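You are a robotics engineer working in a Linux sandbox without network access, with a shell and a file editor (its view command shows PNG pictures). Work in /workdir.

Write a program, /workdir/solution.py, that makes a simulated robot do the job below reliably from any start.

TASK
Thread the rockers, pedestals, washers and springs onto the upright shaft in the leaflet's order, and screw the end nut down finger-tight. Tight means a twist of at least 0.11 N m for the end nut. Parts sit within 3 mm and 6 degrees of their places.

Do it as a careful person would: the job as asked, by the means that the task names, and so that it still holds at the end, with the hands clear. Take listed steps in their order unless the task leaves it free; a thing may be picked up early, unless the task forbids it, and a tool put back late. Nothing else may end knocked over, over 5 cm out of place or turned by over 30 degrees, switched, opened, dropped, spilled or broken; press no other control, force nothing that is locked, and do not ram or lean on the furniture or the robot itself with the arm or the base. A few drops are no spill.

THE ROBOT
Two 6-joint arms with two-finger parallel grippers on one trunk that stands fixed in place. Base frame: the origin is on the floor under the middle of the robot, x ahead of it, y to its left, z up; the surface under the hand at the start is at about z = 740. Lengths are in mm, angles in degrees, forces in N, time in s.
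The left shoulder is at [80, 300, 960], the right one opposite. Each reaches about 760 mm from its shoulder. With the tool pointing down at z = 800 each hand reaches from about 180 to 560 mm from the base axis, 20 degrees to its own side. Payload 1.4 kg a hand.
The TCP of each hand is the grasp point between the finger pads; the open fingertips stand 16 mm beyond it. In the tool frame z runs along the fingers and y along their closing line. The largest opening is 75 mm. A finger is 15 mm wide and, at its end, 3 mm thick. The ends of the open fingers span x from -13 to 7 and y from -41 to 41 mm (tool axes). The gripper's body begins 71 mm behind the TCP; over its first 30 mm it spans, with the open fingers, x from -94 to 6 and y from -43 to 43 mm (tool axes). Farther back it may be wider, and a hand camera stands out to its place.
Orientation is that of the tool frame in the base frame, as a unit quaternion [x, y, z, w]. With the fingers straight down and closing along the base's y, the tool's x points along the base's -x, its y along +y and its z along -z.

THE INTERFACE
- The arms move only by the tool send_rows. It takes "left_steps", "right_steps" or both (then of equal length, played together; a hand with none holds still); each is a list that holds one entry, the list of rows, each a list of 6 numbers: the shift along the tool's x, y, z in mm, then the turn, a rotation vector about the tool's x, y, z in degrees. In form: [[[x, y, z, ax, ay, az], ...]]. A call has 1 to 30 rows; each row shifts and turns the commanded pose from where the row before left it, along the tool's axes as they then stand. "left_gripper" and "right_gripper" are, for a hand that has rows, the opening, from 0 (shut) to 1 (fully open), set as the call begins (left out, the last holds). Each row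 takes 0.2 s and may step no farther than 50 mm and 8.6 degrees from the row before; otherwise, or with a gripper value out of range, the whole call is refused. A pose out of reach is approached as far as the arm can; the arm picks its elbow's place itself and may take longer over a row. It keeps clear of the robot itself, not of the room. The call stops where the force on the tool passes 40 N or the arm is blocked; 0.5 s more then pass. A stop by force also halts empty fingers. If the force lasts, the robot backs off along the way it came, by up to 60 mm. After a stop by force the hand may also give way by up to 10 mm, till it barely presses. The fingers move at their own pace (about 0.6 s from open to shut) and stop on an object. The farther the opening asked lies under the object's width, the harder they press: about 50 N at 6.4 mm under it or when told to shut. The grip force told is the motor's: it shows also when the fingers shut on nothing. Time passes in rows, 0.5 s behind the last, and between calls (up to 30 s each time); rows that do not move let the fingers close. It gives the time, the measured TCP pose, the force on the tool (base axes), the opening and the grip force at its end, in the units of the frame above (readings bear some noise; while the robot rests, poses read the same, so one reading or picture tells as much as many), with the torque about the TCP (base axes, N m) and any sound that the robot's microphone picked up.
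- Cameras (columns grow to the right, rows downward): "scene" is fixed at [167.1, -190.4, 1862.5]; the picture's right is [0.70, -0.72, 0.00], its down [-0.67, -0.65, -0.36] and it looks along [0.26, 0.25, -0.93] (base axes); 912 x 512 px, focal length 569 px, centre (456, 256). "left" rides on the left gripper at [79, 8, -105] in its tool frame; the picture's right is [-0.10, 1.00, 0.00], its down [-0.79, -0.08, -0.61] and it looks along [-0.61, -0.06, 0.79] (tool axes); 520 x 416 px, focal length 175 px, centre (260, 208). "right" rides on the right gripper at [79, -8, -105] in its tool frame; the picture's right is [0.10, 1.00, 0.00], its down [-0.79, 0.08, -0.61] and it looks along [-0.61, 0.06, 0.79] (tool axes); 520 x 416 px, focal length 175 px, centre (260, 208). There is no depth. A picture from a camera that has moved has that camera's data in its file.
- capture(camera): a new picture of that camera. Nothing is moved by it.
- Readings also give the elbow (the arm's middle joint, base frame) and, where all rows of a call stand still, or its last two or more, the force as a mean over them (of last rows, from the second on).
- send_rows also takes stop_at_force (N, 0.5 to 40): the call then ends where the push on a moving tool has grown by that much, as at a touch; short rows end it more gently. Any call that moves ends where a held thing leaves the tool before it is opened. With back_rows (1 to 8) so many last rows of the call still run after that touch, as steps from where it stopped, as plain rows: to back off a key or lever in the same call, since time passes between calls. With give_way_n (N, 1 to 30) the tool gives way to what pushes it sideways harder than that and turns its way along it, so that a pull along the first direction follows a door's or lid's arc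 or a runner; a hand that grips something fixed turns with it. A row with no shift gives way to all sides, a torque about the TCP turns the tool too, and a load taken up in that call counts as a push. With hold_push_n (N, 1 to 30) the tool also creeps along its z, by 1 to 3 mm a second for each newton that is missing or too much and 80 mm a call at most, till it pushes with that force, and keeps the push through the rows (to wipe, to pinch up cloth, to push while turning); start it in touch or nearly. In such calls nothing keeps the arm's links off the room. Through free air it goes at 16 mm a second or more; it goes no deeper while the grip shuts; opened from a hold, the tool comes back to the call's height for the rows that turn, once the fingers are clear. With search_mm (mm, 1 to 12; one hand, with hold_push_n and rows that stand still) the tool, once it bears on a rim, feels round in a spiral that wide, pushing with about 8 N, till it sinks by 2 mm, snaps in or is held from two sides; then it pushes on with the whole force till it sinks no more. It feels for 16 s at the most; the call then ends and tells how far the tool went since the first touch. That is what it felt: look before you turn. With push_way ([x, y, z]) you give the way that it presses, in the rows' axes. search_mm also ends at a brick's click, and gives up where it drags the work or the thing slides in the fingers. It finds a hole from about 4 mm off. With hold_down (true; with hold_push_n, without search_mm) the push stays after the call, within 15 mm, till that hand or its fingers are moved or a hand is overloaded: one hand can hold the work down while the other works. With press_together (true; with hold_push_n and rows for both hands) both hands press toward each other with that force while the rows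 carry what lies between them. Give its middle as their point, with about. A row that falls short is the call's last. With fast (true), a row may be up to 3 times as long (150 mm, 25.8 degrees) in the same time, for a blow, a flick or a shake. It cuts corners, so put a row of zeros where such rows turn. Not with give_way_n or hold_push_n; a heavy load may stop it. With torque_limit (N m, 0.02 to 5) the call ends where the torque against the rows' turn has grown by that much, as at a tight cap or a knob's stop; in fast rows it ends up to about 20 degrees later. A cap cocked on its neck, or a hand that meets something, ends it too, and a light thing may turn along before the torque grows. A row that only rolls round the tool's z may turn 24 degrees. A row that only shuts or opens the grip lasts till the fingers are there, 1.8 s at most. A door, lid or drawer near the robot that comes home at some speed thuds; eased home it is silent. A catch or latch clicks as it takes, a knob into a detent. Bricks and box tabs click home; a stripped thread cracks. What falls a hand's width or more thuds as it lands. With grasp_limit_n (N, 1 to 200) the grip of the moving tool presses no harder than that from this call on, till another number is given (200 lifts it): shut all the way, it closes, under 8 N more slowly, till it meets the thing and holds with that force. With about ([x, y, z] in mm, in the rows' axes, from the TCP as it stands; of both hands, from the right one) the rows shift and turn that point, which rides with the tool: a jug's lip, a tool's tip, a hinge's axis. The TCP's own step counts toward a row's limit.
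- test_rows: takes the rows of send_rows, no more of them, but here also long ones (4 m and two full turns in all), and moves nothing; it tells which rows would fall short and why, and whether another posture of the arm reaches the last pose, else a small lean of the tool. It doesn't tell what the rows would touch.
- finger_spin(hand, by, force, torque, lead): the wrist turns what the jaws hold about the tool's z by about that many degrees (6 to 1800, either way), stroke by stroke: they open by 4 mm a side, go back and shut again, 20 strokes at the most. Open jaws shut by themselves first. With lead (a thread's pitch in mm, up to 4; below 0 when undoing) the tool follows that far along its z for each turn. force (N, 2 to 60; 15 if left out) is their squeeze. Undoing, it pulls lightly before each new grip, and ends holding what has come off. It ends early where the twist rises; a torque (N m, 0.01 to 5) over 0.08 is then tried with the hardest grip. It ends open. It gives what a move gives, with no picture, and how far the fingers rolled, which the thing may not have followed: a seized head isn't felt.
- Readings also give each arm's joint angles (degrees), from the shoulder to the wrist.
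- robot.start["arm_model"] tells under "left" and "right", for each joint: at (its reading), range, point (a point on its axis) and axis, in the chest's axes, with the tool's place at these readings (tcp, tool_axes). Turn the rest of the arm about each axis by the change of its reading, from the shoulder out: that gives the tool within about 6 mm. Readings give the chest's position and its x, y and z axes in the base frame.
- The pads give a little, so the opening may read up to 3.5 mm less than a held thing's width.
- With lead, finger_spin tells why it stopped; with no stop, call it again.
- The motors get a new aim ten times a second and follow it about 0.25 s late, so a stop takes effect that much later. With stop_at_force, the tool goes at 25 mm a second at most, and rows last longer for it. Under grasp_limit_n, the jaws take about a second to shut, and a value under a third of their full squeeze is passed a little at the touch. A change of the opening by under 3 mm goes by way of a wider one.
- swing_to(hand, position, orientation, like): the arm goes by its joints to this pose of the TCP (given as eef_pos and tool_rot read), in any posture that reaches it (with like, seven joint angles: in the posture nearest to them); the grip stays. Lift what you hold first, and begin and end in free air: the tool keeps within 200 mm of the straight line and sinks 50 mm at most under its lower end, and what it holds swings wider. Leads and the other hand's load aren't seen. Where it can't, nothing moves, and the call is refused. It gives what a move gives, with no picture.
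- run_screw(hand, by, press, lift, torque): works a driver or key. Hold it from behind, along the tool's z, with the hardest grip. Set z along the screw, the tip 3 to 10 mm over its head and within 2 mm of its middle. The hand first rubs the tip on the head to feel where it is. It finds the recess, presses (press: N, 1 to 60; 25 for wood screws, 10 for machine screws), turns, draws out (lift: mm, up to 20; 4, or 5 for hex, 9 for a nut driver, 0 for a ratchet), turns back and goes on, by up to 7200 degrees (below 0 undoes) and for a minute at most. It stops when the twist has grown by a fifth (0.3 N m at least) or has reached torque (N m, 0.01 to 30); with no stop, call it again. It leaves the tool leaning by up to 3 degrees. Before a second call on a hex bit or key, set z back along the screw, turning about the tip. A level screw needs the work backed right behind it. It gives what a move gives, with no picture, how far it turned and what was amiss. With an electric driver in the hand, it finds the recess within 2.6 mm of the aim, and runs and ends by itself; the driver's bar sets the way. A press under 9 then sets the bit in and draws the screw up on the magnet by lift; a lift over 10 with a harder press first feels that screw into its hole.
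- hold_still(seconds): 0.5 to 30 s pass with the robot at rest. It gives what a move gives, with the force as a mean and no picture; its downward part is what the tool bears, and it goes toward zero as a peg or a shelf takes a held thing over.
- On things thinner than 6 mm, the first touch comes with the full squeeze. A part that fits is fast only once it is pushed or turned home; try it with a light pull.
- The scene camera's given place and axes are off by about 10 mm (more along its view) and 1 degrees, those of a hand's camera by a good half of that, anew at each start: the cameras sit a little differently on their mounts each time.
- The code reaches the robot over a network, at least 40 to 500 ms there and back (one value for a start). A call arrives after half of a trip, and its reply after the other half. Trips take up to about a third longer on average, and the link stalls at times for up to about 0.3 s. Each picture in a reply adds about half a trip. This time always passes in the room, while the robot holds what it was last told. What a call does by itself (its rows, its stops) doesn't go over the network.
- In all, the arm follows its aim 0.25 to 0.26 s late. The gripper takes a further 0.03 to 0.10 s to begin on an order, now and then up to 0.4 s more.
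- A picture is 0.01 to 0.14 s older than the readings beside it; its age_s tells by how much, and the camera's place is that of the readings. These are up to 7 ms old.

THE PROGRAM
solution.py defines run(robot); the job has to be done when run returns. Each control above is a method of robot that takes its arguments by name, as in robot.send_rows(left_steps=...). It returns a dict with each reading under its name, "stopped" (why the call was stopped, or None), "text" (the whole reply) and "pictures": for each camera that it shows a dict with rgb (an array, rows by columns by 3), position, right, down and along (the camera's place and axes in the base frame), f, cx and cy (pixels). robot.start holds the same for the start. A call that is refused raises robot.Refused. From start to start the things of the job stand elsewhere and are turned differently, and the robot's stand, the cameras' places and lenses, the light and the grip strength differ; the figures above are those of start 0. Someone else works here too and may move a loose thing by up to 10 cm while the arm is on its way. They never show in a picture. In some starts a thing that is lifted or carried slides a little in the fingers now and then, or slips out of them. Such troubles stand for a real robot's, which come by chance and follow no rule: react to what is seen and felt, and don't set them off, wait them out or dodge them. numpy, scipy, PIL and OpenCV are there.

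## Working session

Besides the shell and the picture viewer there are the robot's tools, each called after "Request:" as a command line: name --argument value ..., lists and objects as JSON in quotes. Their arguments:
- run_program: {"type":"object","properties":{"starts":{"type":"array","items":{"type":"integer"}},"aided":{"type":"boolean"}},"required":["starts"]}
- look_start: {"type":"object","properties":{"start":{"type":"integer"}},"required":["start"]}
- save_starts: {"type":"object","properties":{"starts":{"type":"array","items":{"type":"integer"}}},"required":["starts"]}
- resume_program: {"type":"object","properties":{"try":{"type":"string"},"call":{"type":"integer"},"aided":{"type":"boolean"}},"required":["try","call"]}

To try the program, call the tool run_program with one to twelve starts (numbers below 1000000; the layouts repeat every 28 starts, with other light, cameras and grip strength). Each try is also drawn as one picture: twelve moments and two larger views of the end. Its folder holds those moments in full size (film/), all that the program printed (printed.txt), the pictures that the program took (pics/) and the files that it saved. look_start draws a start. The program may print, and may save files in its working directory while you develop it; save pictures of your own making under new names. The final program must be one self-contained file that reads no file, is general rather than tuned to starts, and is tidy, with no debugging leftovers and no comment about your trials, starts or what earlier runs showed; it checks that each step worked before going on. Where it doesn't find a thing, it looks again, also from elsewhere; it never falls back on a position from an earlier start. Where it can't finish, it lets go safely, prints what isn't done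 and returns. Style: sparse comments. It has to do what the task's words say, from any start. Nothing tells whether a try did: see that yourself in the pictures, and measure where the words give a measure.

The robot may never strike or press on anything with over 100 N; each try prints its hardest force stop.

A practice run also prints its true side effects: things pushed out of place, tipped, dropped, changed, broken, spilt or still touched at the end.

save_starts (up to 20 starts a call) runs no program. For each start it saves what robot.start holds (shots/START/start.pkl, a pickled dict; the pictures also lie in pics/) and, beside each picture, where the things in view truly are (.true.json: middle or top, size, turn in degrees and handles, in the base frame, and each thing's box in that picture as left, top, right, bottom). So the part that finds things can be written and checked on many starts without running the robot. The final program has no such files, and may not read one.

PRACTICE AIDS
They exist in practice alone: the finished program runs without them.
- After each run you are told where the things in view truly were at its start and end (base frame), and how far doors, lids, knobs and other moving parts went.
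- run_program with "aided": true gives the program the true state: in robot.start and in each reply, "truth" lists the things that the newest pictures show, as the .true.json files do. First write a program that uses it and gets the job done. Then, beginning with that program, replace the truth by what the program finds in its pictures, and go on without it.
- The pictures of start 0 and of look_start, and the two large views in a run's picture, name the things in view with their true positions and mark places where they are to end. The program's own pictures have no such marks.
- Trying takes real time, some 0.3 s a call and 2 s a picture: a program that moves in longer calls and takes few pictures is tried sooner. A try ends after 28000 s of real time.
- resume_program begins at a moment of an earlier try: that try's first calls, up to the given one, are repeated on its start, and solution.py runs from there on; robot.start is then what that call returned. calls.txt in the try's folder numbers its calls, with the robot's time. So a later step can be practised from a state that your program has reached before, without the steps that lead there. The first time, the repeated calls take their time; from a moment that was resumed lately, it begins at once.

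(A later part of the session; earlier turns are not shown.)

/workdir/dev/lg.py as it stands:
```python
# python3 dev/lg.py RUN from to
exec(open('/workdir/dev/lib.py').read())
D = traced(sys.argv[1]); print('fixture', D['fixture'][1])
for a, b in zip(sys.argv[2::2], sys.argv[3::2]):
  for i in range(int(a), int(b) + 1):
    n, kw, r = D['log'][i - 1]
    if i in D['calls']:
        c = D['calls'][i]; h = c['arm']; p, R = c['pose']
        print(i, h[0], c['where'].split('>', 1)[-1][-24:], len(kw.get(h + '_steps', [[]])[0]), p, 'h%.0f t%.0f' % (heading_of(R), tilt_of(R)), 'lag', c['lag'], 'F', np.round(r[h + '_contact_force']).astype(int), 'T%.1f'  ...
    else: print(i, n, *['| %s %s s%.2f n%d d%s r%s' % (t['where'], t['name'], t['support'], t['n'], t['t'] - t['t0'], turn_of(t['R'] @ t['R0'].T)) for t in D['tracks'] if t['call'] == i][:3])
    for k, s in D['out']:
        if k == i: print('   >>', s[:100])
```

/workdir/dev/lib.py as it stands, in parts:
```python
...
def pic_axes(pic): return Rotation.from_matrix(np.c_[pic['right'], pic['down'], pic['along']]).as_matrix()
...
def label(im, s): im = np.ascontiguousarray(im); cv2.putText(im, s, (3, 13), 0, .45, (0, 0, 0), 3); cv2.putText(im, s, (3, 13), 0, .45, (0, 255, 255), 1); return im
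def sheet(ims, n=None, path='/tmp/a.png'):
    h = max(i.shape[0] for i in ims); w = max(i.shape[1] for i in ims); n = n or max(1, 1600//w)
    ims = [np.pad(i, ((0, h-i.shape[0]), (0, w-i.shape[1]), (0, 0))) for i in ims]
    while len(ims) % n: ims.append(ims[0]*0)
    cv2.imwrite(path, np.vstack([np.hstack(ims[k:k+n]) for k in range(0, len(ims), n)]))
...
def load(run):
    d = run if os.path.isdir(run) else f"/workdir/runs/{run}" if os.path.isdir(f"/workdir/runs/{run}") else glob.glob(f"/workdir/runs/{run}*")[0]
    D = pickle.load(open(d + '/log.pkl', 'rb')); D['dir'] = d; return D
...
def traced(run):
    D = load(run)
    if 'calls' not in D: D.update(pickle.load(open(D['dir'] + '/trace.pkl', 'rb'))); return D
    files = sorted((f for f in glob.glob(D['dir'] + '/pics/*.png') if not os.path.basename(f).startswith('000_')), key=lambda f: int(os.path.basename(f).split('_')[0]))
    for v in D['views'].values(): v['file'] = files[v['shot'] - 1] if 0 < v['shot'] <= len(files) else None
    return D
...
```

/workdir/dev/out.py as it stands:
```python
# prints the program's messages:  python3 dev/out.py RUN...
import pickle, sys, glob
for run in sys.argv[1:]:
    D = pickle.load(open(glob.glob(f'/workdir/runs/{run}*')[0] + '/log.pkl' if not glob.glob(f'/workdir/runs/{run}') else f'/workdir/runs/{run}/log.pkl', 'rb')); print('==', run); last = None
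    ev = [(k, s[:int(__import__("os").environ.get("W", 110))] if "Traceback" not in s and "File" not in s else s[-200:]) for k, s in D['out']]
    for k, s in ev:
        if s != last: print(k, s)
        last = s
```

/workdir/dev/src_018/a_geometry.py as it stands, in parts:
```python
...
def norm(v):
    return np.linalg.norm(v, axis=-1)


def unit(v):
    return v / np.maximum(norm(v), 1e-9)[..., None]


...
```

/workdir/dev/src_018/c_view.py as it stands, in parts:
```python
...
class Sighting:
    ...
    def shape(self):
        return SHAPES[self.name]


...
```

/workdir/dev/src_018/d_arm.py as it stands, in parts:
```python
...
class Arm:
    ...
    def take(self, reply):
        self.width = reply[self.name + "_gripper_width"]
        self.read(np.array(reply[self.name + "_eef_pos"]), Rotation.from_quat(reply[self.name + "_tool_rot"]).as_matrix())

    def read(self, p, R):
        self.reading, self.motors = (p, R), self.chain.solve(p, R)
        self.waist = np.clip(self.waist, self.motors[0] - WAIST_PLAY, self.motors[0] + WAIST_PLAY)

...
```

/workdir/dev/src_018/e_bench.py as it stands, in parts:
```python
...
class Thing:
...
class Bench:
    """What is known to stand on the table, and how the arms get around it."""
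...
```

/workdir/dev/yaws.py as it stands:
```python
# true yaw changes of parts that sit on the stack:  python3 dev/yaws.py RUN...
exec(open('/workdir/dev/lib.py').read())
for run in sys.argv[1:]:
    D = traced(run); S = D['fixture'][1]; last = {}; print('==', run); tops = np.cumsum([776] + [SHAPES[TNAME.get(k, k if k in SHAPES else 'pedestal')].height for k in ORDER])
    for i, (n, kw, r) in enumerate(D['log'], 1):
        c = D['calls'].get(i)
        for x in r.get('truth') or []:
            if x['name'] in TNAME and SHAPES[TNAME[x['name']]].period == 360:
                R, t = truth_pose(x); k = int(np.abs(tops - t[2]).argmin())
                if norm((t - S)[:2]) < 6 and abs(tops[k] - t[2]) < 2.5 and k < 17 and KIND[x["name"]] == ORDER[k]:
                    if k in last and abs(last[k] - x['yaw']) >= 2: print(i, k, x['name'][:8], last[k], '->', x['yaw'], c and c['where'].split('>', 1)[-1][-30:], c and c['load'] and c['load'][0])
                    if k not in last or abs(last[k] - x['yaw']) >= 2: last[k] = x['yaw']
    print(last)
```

```bash
cd /workdir; export OMP_NUM_THREADS=1; python3 dev/yaws.py 019_start7 019_start27 019_start17 019_start3 | grep -v "square"; python3 dev/lg.py 019_start27 587 610 | cut -c1-170
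```

```text
== 019_start7
694 14 exhaust  -76.0 -> -90.0 _t>thread>slide_down>go exhaust rocker
{0: -91.0, 1: -88.0, 14: -90.0, 2: -91.0, 6: -91.0, 7: -80.0, 8: -87.0, 12: -91.0, 13: -94.0}
== 019_start27
135 2 exhaust  -90.0 -> -92.0 _t>thread>release>let_go>grip None
548 8 exhaust  -89.0 -> -91.0 _t>thread>slide_down>pivot>go exhaust rocker
548 14 exhaust  -120.0 -> -123.0 _t>thread>slide_down>pivot>go exhaust rocker
552 14 exhaust  -123.0 -> -93.0 _t>thread>slide_down>go exhaust rocker
{0: -92.0, 1: -90.0, 2: -92.0, 6: -90.0, 7: -90.0, 8: -91.0, 12: -89.0, 13: -90.0, 14: -93.0}
== 019_start17
{0: -90.0, 1: -88.0, 2: -91.0, 6: -89.0, 7: -90.0, 14: -70.0, 8: -91.0}
== 019_start3
711 14 exhaust  -126.0 -> -130.0 _t>thread>slide_down>pivot>go exhaust rocker
714 14 exhaust  -130.0 -> -95.0 _t>thread>slide_down>go exhaust rocker
743 14 exhaust  -91.0 -> -93.0 ad>pass_shoulder>feel>touch>go washer
{0: -90.0, 1: -90.0, 2: -92.0, 6: -77.0, 7: -91.0, 8: -120.0, 12: -91.0, 13: -90.0, 14: -93.0}
fixture [569.5   6.1 740. ]
587 r _t>thread>come_over>go 3 [ 566.7    2.3 1067.3] h35 t52 lag [-0.7 -0.3  3.7] F [-10  -4  -5] T0.1 w 17.8 
588 capture | learn fixture s0.73 n44 d[ 0.1 -0.5 -0.5] r[ 0.1 -0.1  0. ] | <genexpr> nut s0.80 n62 d[-0.1  0.3  0.1] r[-0.4  0.5 -0.1] | <genexpr> nut s0.81 n62 d[-0.   
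   >>   seen s0.74 [ 0.  -0.6]
589 r _t>thread>set_nut>go 6 [ 540.2  -12.9 1027.2] h35 t52 lag [-1.5 -2.2  8.6] F [5 3 3] T0.1 w 17.8 
590 r thread>set_nut>settle>go 2 [ 540.1  -14.8 1031.4] h35 t52 lag [-2.2 -3.  11.8] F [-1  0 -1] T0.0 w 17.8 
591 r thread>set_nut>settle>go 1 [ 539.5  -16.1 1038. ] h35 t53 lag [-2.3 -2.9  9. ] F [1 1 0] T0.0 w 17.8 
592 r thread>set_nut>settle>go 1 [ 539.1  -16.5 1037.4] h35 t53 lag [-2.  -2.6  7.8] F [6 3 2] T0.1 w 17.8 
593 r >thread>set_nut>touch>go 4 [ 557.6   -6.4 1046.1] h35 t54 lag [-1.5 -2.  -0.8] F [4 2 3] T0.1 w 17.8 
   >>   flange 7.4 z1027.3
594 r _t>thread>set_nut>go 5 [ 538.2  -17.3 1072.3] h35 t54 lag [-0.7 -2.6  1.9] F [-10  -5  -6] T0.1 w 17.8 
595 r _t>thread>set_nut>go 3 [ 566.1   -1.3 1072. ] h35 t53 lag [-1.7 -1.5  2.2] F [-11  -6  -6] T0.1 w 17.8 
596 capture | learn fixture s0.74 n43 d[-0.   0.1 -0.9] r[ 0.1  0.  -0.1] | <genexpr> nut s0.80 n60 d[-0.   0.2 -0.1] r[-0.3  0.4  0.3] | <genexpr> nut s0.79 n60 d[ 0.4  
   >>   seen s0.69 [-0.  -0.4]
597 r thread>set_nut>centre>go 2 [ 566.2   -2.  1051.3] h35 t53 lag [-1.9 -1.  11.8] F [-6 -3 -4] T0.1 w 17.8 
598 r set_nut>centre>settle>go 1 [ 565.5    0.9 1053.6] h35 t53 lag [-2.  -0.4  9.6] F [1 0 0] T0.1 w 17.8 
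599 r set_nut>centre>settle>go 1 [ 564.9    1.9 1054.1] h35 t53 lag [-1.6 -0.3  9.1] F [-1 -1 -2] T0.1 w 17.8 
600 r >thread>set_nut>press>go 5 [ 565.3    3.4 1045.2] h35 t55 lag [-2.7 -2.3 -2.9] F [6 3 7] T0.1 w 17.8 
   >>   press 1026.5 [1.3 0.9]
601 r >thread>set_nut>press>go 3 [ 564.2    2.6 1044.2] h35 t55 lag [-4.1 -3.5 -3.4] F [2 2 2] T0.0 w 17.8 
   >>   press 1025.6 [0.2 0.9]
602 r >thread>set_nut>press>go 3 [ 565.2    1.2 1040. ] h35 t55 lag [-4.  -5.1 -0.7] F [2 1 1] T0.1 w 17.8 
   >>   press 1021.4 [ 0.1 -0.8]
603 r ad>set_nut>feel>touch>go 2 [ 565.5    2.1 1040. ] h34 t53 lag [3.5 3.4 2.3] F [-7 -6 -1] T0.3 w 17.8 
604 r ad>set_nut>feel>touch>go 3 [ 564.6    1.8 1040.5] h34 t56 lag [-7.5 -3.8  1.7] F [8 4 3] T0.3 w 17.8 
   >>   feel 0.2 -0.1 z1021.9
605 r ad>set_nut>feel>touch>go 2 [ 564.9    2.5 1039.8] h33 t55 lag [-5.6  4.9  2.5] F [-7 -6 -5] T0.4 w 17.8 
606 r ad>set_nut>feel>touch>go 2 [ 565.5    1.2 1040. ] h35 t54 lag [ 0.5 -3.   2.2] F [-5 -3 -3] T0.2 w 17.8 
   >>   feel 0.3 0.9 z1021.3
607 r thread>set_nut>centre>go 1 [ 565.4    1.3 1040.4] h34 t54 lag [-1.9  0.1  3.9] F [-3 -3 -3] T0.1 w 17.8 
608 r _t>thread>release>let_go 1 [ 565.4    1.7 1040.2] h35 t54 lag [-0.4  0.3  0.1] F [-3 -1  0] T0.1 w 17.8 
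609 r read>release>let_go>grip 1 [ 566.9    1.9 1039.3] h34 t54 lag [-1.6 -0.4  1. ] F [-7 -4 -4] T0.1 w 41.1 
610 r read>release>withdraw>go 8 [ 517.6  -30.2 1117. ] h35 t54 lag [-0.9 -0.8  2.4] F [-10  -4  -8] T0.1 w 41.1 
```

```bash
cd /workdir; export OMP_NUM_THREADS=1; for r in 7 27; do python3 dev/out.py 019_start$r | awk '/direct nut/{f=1} f' | cut -c1-105 | awk '/stroke/{n++; if (n>4 && n<36) next} {print}'; done; for r in 7 27 17 3; do python3 dev/out.py 019_start$r | grep -A0 "press\|seat" | awk '{printf "%s%s ", substr($2,1,1), $3} END {print ""}'; done
```

```text
722 direct nut [ 362.3 -267.4  740. ] right -60 52.0 -1
732   seen s0.73 [-0.  -1.6]
737   flange 0.1 z1019.6
740   seen s0.75 [ 0.1 -1.5]
745   press 1025.3 [ 1.3 -0.8]
746   press 1021.1 [0.6 0.9]
748   feel 0.6 0.2 z1021.2
750   feel 0.7 -0.6 z1020.5
762   stroke [18.7, 18.7, 18.7] 1021.3 [-3.3  2.5 -0.7] False
770   stroke [18.6, 18.6, 18.6] 1021.0 [-3.1  2.6  0.1] False
777   stroke [18.5, 18.6, 18.6] 1020.8 [-4.5  1.6  0.9] False
782   stroke [18.8, 18.8, 18.8] 1020.6 [-4.3  2.   1. ] False
785   nut s0.91 1020.4 1020.1
811   nut s0.90 1019.2 1018.6
841   nut s0.89 1017.9 1017.9
870   nut s0.90 1016.8 1016.3
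898   nut s0.88 1015.5 1015.0
935   nut s0.90 1014.3 1013.8
976   nut s0.81 1013.0 1012.5
993   stroke [18.9, 18.9, 18.9, 18.9, 18.9] 1012.6 [-4.1  2.7  1.1] False
999   stroke [19.3, 20.0, 21.2] 1012.4 [-3.9  0.3  0.4] True
1006   stroke [18.4, 18.2, 19.0, 19.7, 20.2] 1012.2 [-3.1  0.7 -0.4] True
1008   nut s0.73 1012.0 1012.3
579 direct nut [ 546.  -485.4  740. ] right -60 52.0 -1
588   seen s0.74 [ 0.  -0.6]
593   flange 7.4 z1027.3
596   seen s0.69 [-0.  -0.4]
600   press 1026.5 [1.3 0.9]
601   press 1025.6 [0.2 0.9]
602   press 1021.4 [ 0.1 -0.8]
604   feel 0.2 -0.1 z1021.9
606   feel 0.3 0.9 z1021.3
618   stroke [18.6, 18.6, 18.6] 1021.6 [0.1 1.  1.5] False
625   stroke [18.6, 18.6, 18.6] 1021.4 [-1.5  2.1  2.6] False
631   stroke [18.9, 18.9, 18.9] 1021.1 [-1.   1.8  0.4] False
636   stroke [18.6, 18.6, 18.6] 1020.9 [-1.1  3.2  2.8] False
639   nut s0.80 1020.7 1019.5
667   nut s0.73 1019.2 1018.4
699   nut s0.85 1017.8 1018.0
730   nut s0.81 1016.8 1016.1
762   nut s0.79 1015.4 1014.7
805   nut s0.71 1014.1 1013.1
842   nut s0.72 1012.6 1012.1
854   stroke [18.7, 18.7, 18.7, 18.7, 18.7] 1012.2 [-1.   1.4  1.4] False
860   stroke [18.6, 18.6, 19.0, 20.9] 1012.0 [-0.2  1.4  1.8] True
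870   stroke [20.8, 20.9, 19.7, 19.1, 18.5, 18.6, 19.2, 20.1] 1012.0 [-0.5  1.2  0.5] True
872   nut s0.85 1012.0 1012.5
p985.8 s0.3  p990.0 s3.4  p989.8 s1.6  p1010.4 p1010.1 p1001.6 s5.5  p996.1 s2.4  p1009.8 p1000.1 s5.0  p986.9 s1.6  p1010.5 p1002.6 s3.0  p994.7 s2.3  p1010.9 p1011.1 p1001.6 s6.0  p995.1 s3.6  p1010.5 p1005.5 s5.6  p988.4 s2.9  p990.7 s3.7  p993.6 s3.2  p1008.4 s2.4  p1025.3 p1021.1 
p985.4 s1.3  p1010.2 p1010.0 p1002.3 s1.5  s2.3  p994.7 s2.9  p1011.6 p1011.3 p1003.2 s2.2  p1012.1 p1012.2 p1012.5 p1007.6 p1003.5 s5.2  s1.9  p997.5 s0.5  s1.8  p1000.3 s6.8  p995.1 s1.5  p1011.4 p1010.7 p1006.2 s5.5  p1008.2 p1008.3 p1000.0 s2.3  p989.5 s1.9  s2.8  p1008.1 s2.1  p1026.5 p1025.6 p1021.4 
p990.7 s1.4  p1010.6 p1011.0 p998.4 s1.7  p994.3 s1.4  p994.5 s3.9  p994.7 s2.8  p1010.4 p1010.4 p1003.6 s5.4  p987.9 s2.6  p1009.4 p999.4 s1.8  p987.9 s2.9  p1010.5 p1005.3 s4.2 
p1009.8 p1009.0 p1008.9 p997.3 s0.6  p1009.2 p1005.4 s0.1  p979.1 s1.3  p1010.0 p1007.7 p997.4 s4.1  p1011.2 p1001.1 s2.1  p1010.6 p1010.1 p1003.0 s4.2  p978.1 s1.0  p1009.8 p1009.8 p1003.7 s-1.9  p981.1 s2.6  p994.6 s6.4  p994.0 s2.7  p1003.7 s7.3  s2.4  p1009.1 p1006.8 p992.1 s2.2  p990.9 s3.0  p1008.7 s2.7 
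```

```bash
cd /workdir; export OMP_NUM_THREADS=1; cat >> dev/lib.py <<'EOF'
class Fake:
    Refused = type('Refused', (Exception,), {})
    def __init__(s, st): s.start = st
def state(run, call):
    """The bench as the program knew it at the last picture up to this call."""
    D = traced(run); st = dict(D['start']); b = Bench(Fake(st)); k = max(i for i in D['views'] if i <= call); V = D['views'][k]
    for a in b.arms:
        a.error[:] = D['views'][max(i for i, v in D['views'].items() if i <= call and v['arm'] == a.name)]['errors']
        a.take(D['log'][max(i for i in D['calls'] if i <= call) - 1][2])
    for name, R, t, kind in V['things']:
        th = Thing(name, R, t, kind=kind); (b.stack if t[2] > 770 else b.things).append(th)
    b.fixture = next(x for x in b.things if x.name == 'fixture'); b.to_wall, b.to_edge = D['maps']
    return D, b
EOF
cat > /tmp/t2.py <<'EOF'
exec(open('/workdir/dev/lib.py').read())
ims = []
for run, call in (('019_start17', 438), ('019_start3', 751), ('019_start7', 586), ('019_start27', 457)):
    D, b = state(run, call)
    im = np.dstack([(b.to_edge > 0) * 90, (b.to_edge > 0) * 90, (b.to_wall < 0) * 120]).astype(np.uint8)
    im = cv2.resize(im, None, fx=5, fy=5, interpolation=cv2.INTER_NEAREST)
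    for th in b.things:
        for p in th.shape.pieces:
            q = ((p @ th.R.T + th.t)[:, 1::-1] - [-755, 145]) / 2
            cv2.polylines(im, [cv2.convexHull(q.astype(np.int32))], True, (255, 255, 255))
    ims.append(label(im[::-1, ::-1], run))
sheet(ims, 2)
EOF
rm -f /tmp/a.png; python3 /tmp/t2.py
```

```text
(no output)
```

View /tmp/a.png

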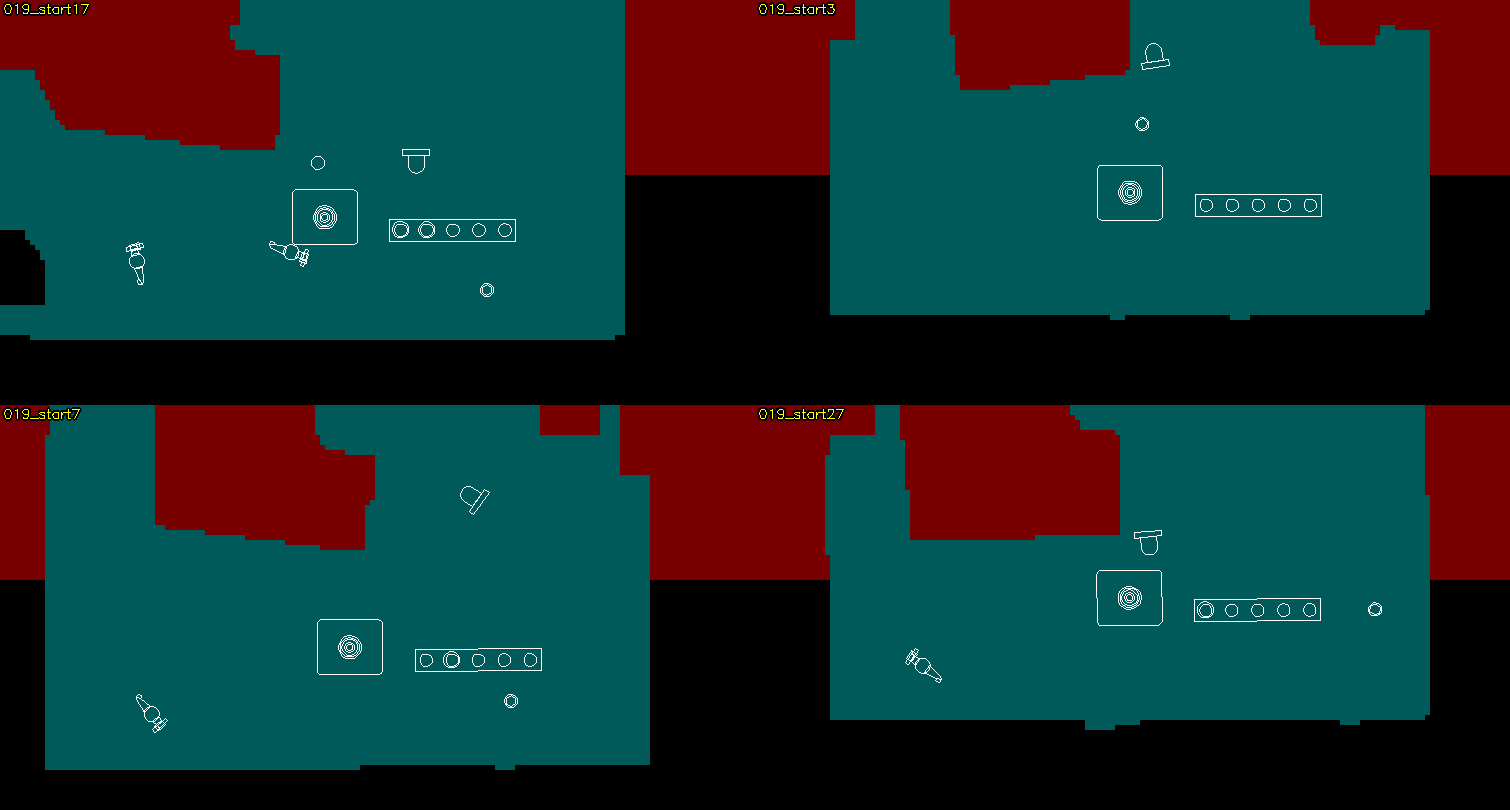

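```bash
cd /workdir; export OMP_NUM_THREADS=1; cat > /tmp/t2.py <<'EOF'
exec(open('/workdir/dev/lib.py').read())
def go(s, b0, b1, top):
    pic = pickle.load(open(f'/workdir/shots/{s}/start.pkl', 'rb'))['pictures']['scene']; R = pic_axes(pic); e = np.array(pic['position'])
    def ray(u): return R @ np.r_[(np.array(u) / 1.4 + [200, 20] - [pic['cx'], pic['cy']]) / pic['f'], 1]
    A, B = (e + ray(u) * (740 - e[2]) / ray(u)[2] for u in (b0, b1)); n = unit(B - A)
    T = e + ray(top) * ((A - e) @ n) / (ray(top) @ n); print(s, A, B, T, 'slope', norm((T - A)[:2]) / (T[2] - 740))
go(27, (269, 291), (135, 511), (162, 153))
go(7, (230, 342), (65, 530), (124, 171))
EOF
python3 /tmp/t2.py; python3 - <<'EOF'
import cv2, glob, numpy as np
ims=[]
for s in range(28):
    im=cv2.imread(f'/workdir/shots/{s}/pics/000_scene.png')[:, 130:790]
    im=cv2.resize(im,None,fx=.34,fy=.34,interpolation=cv2.INTER_AREA)
    cv2.putText(im,str(s),(3,14),0,.5,(0,255,255),1); ims.append(im)
cv2.imwrite('/tmp/a.png',np.vstack([np.hstack(ims[k:k+7]) for k in range(0,28,7)]))
EOF
```

```text
27 [698.2  12.4 740. ] [666.6 430.7 740. ] [ 835.2   22.8 1018.8] slope 0.49261791034450947
7 [643.1  20.6 740. ] [702.  438.7 740. ] [ 790.6   -0.2 1001.1] slope 0.5703701784093241
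```

View /tmp/a.png

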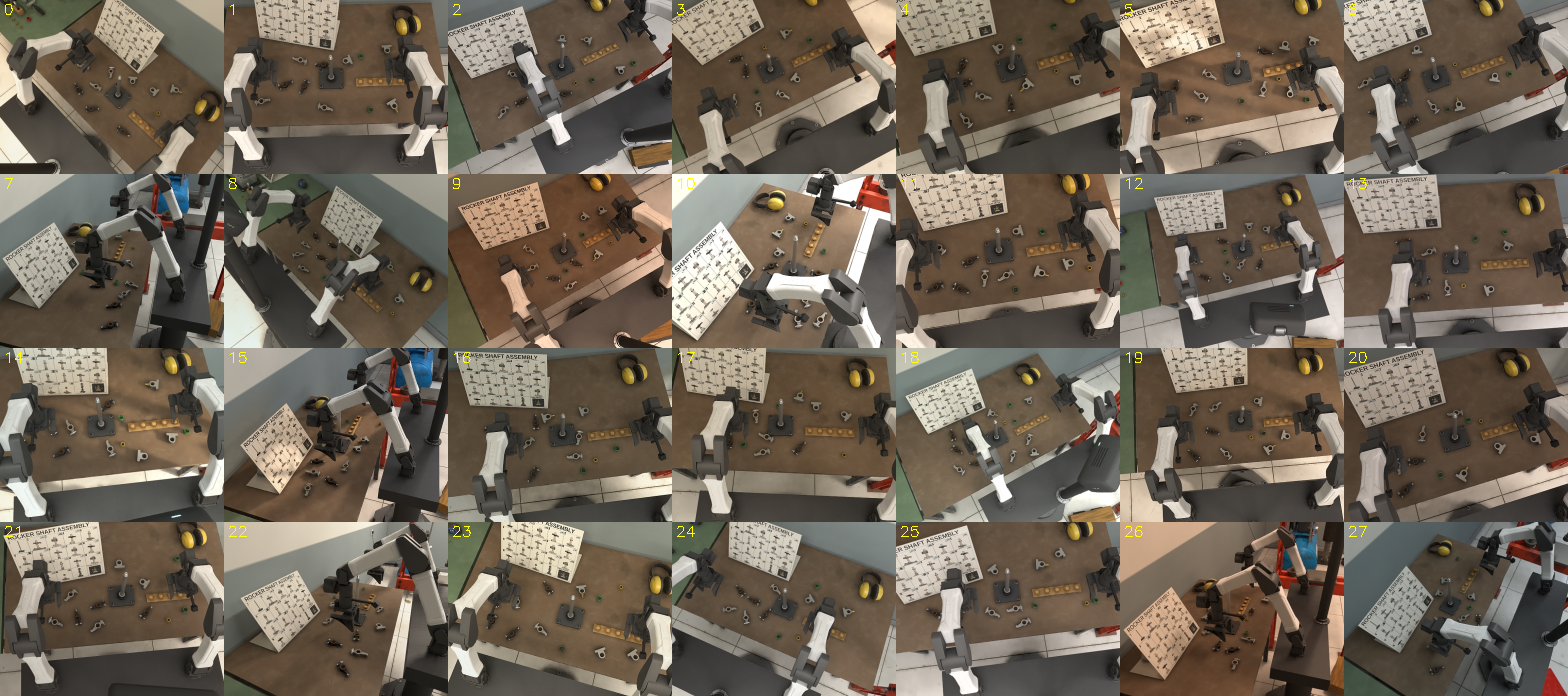

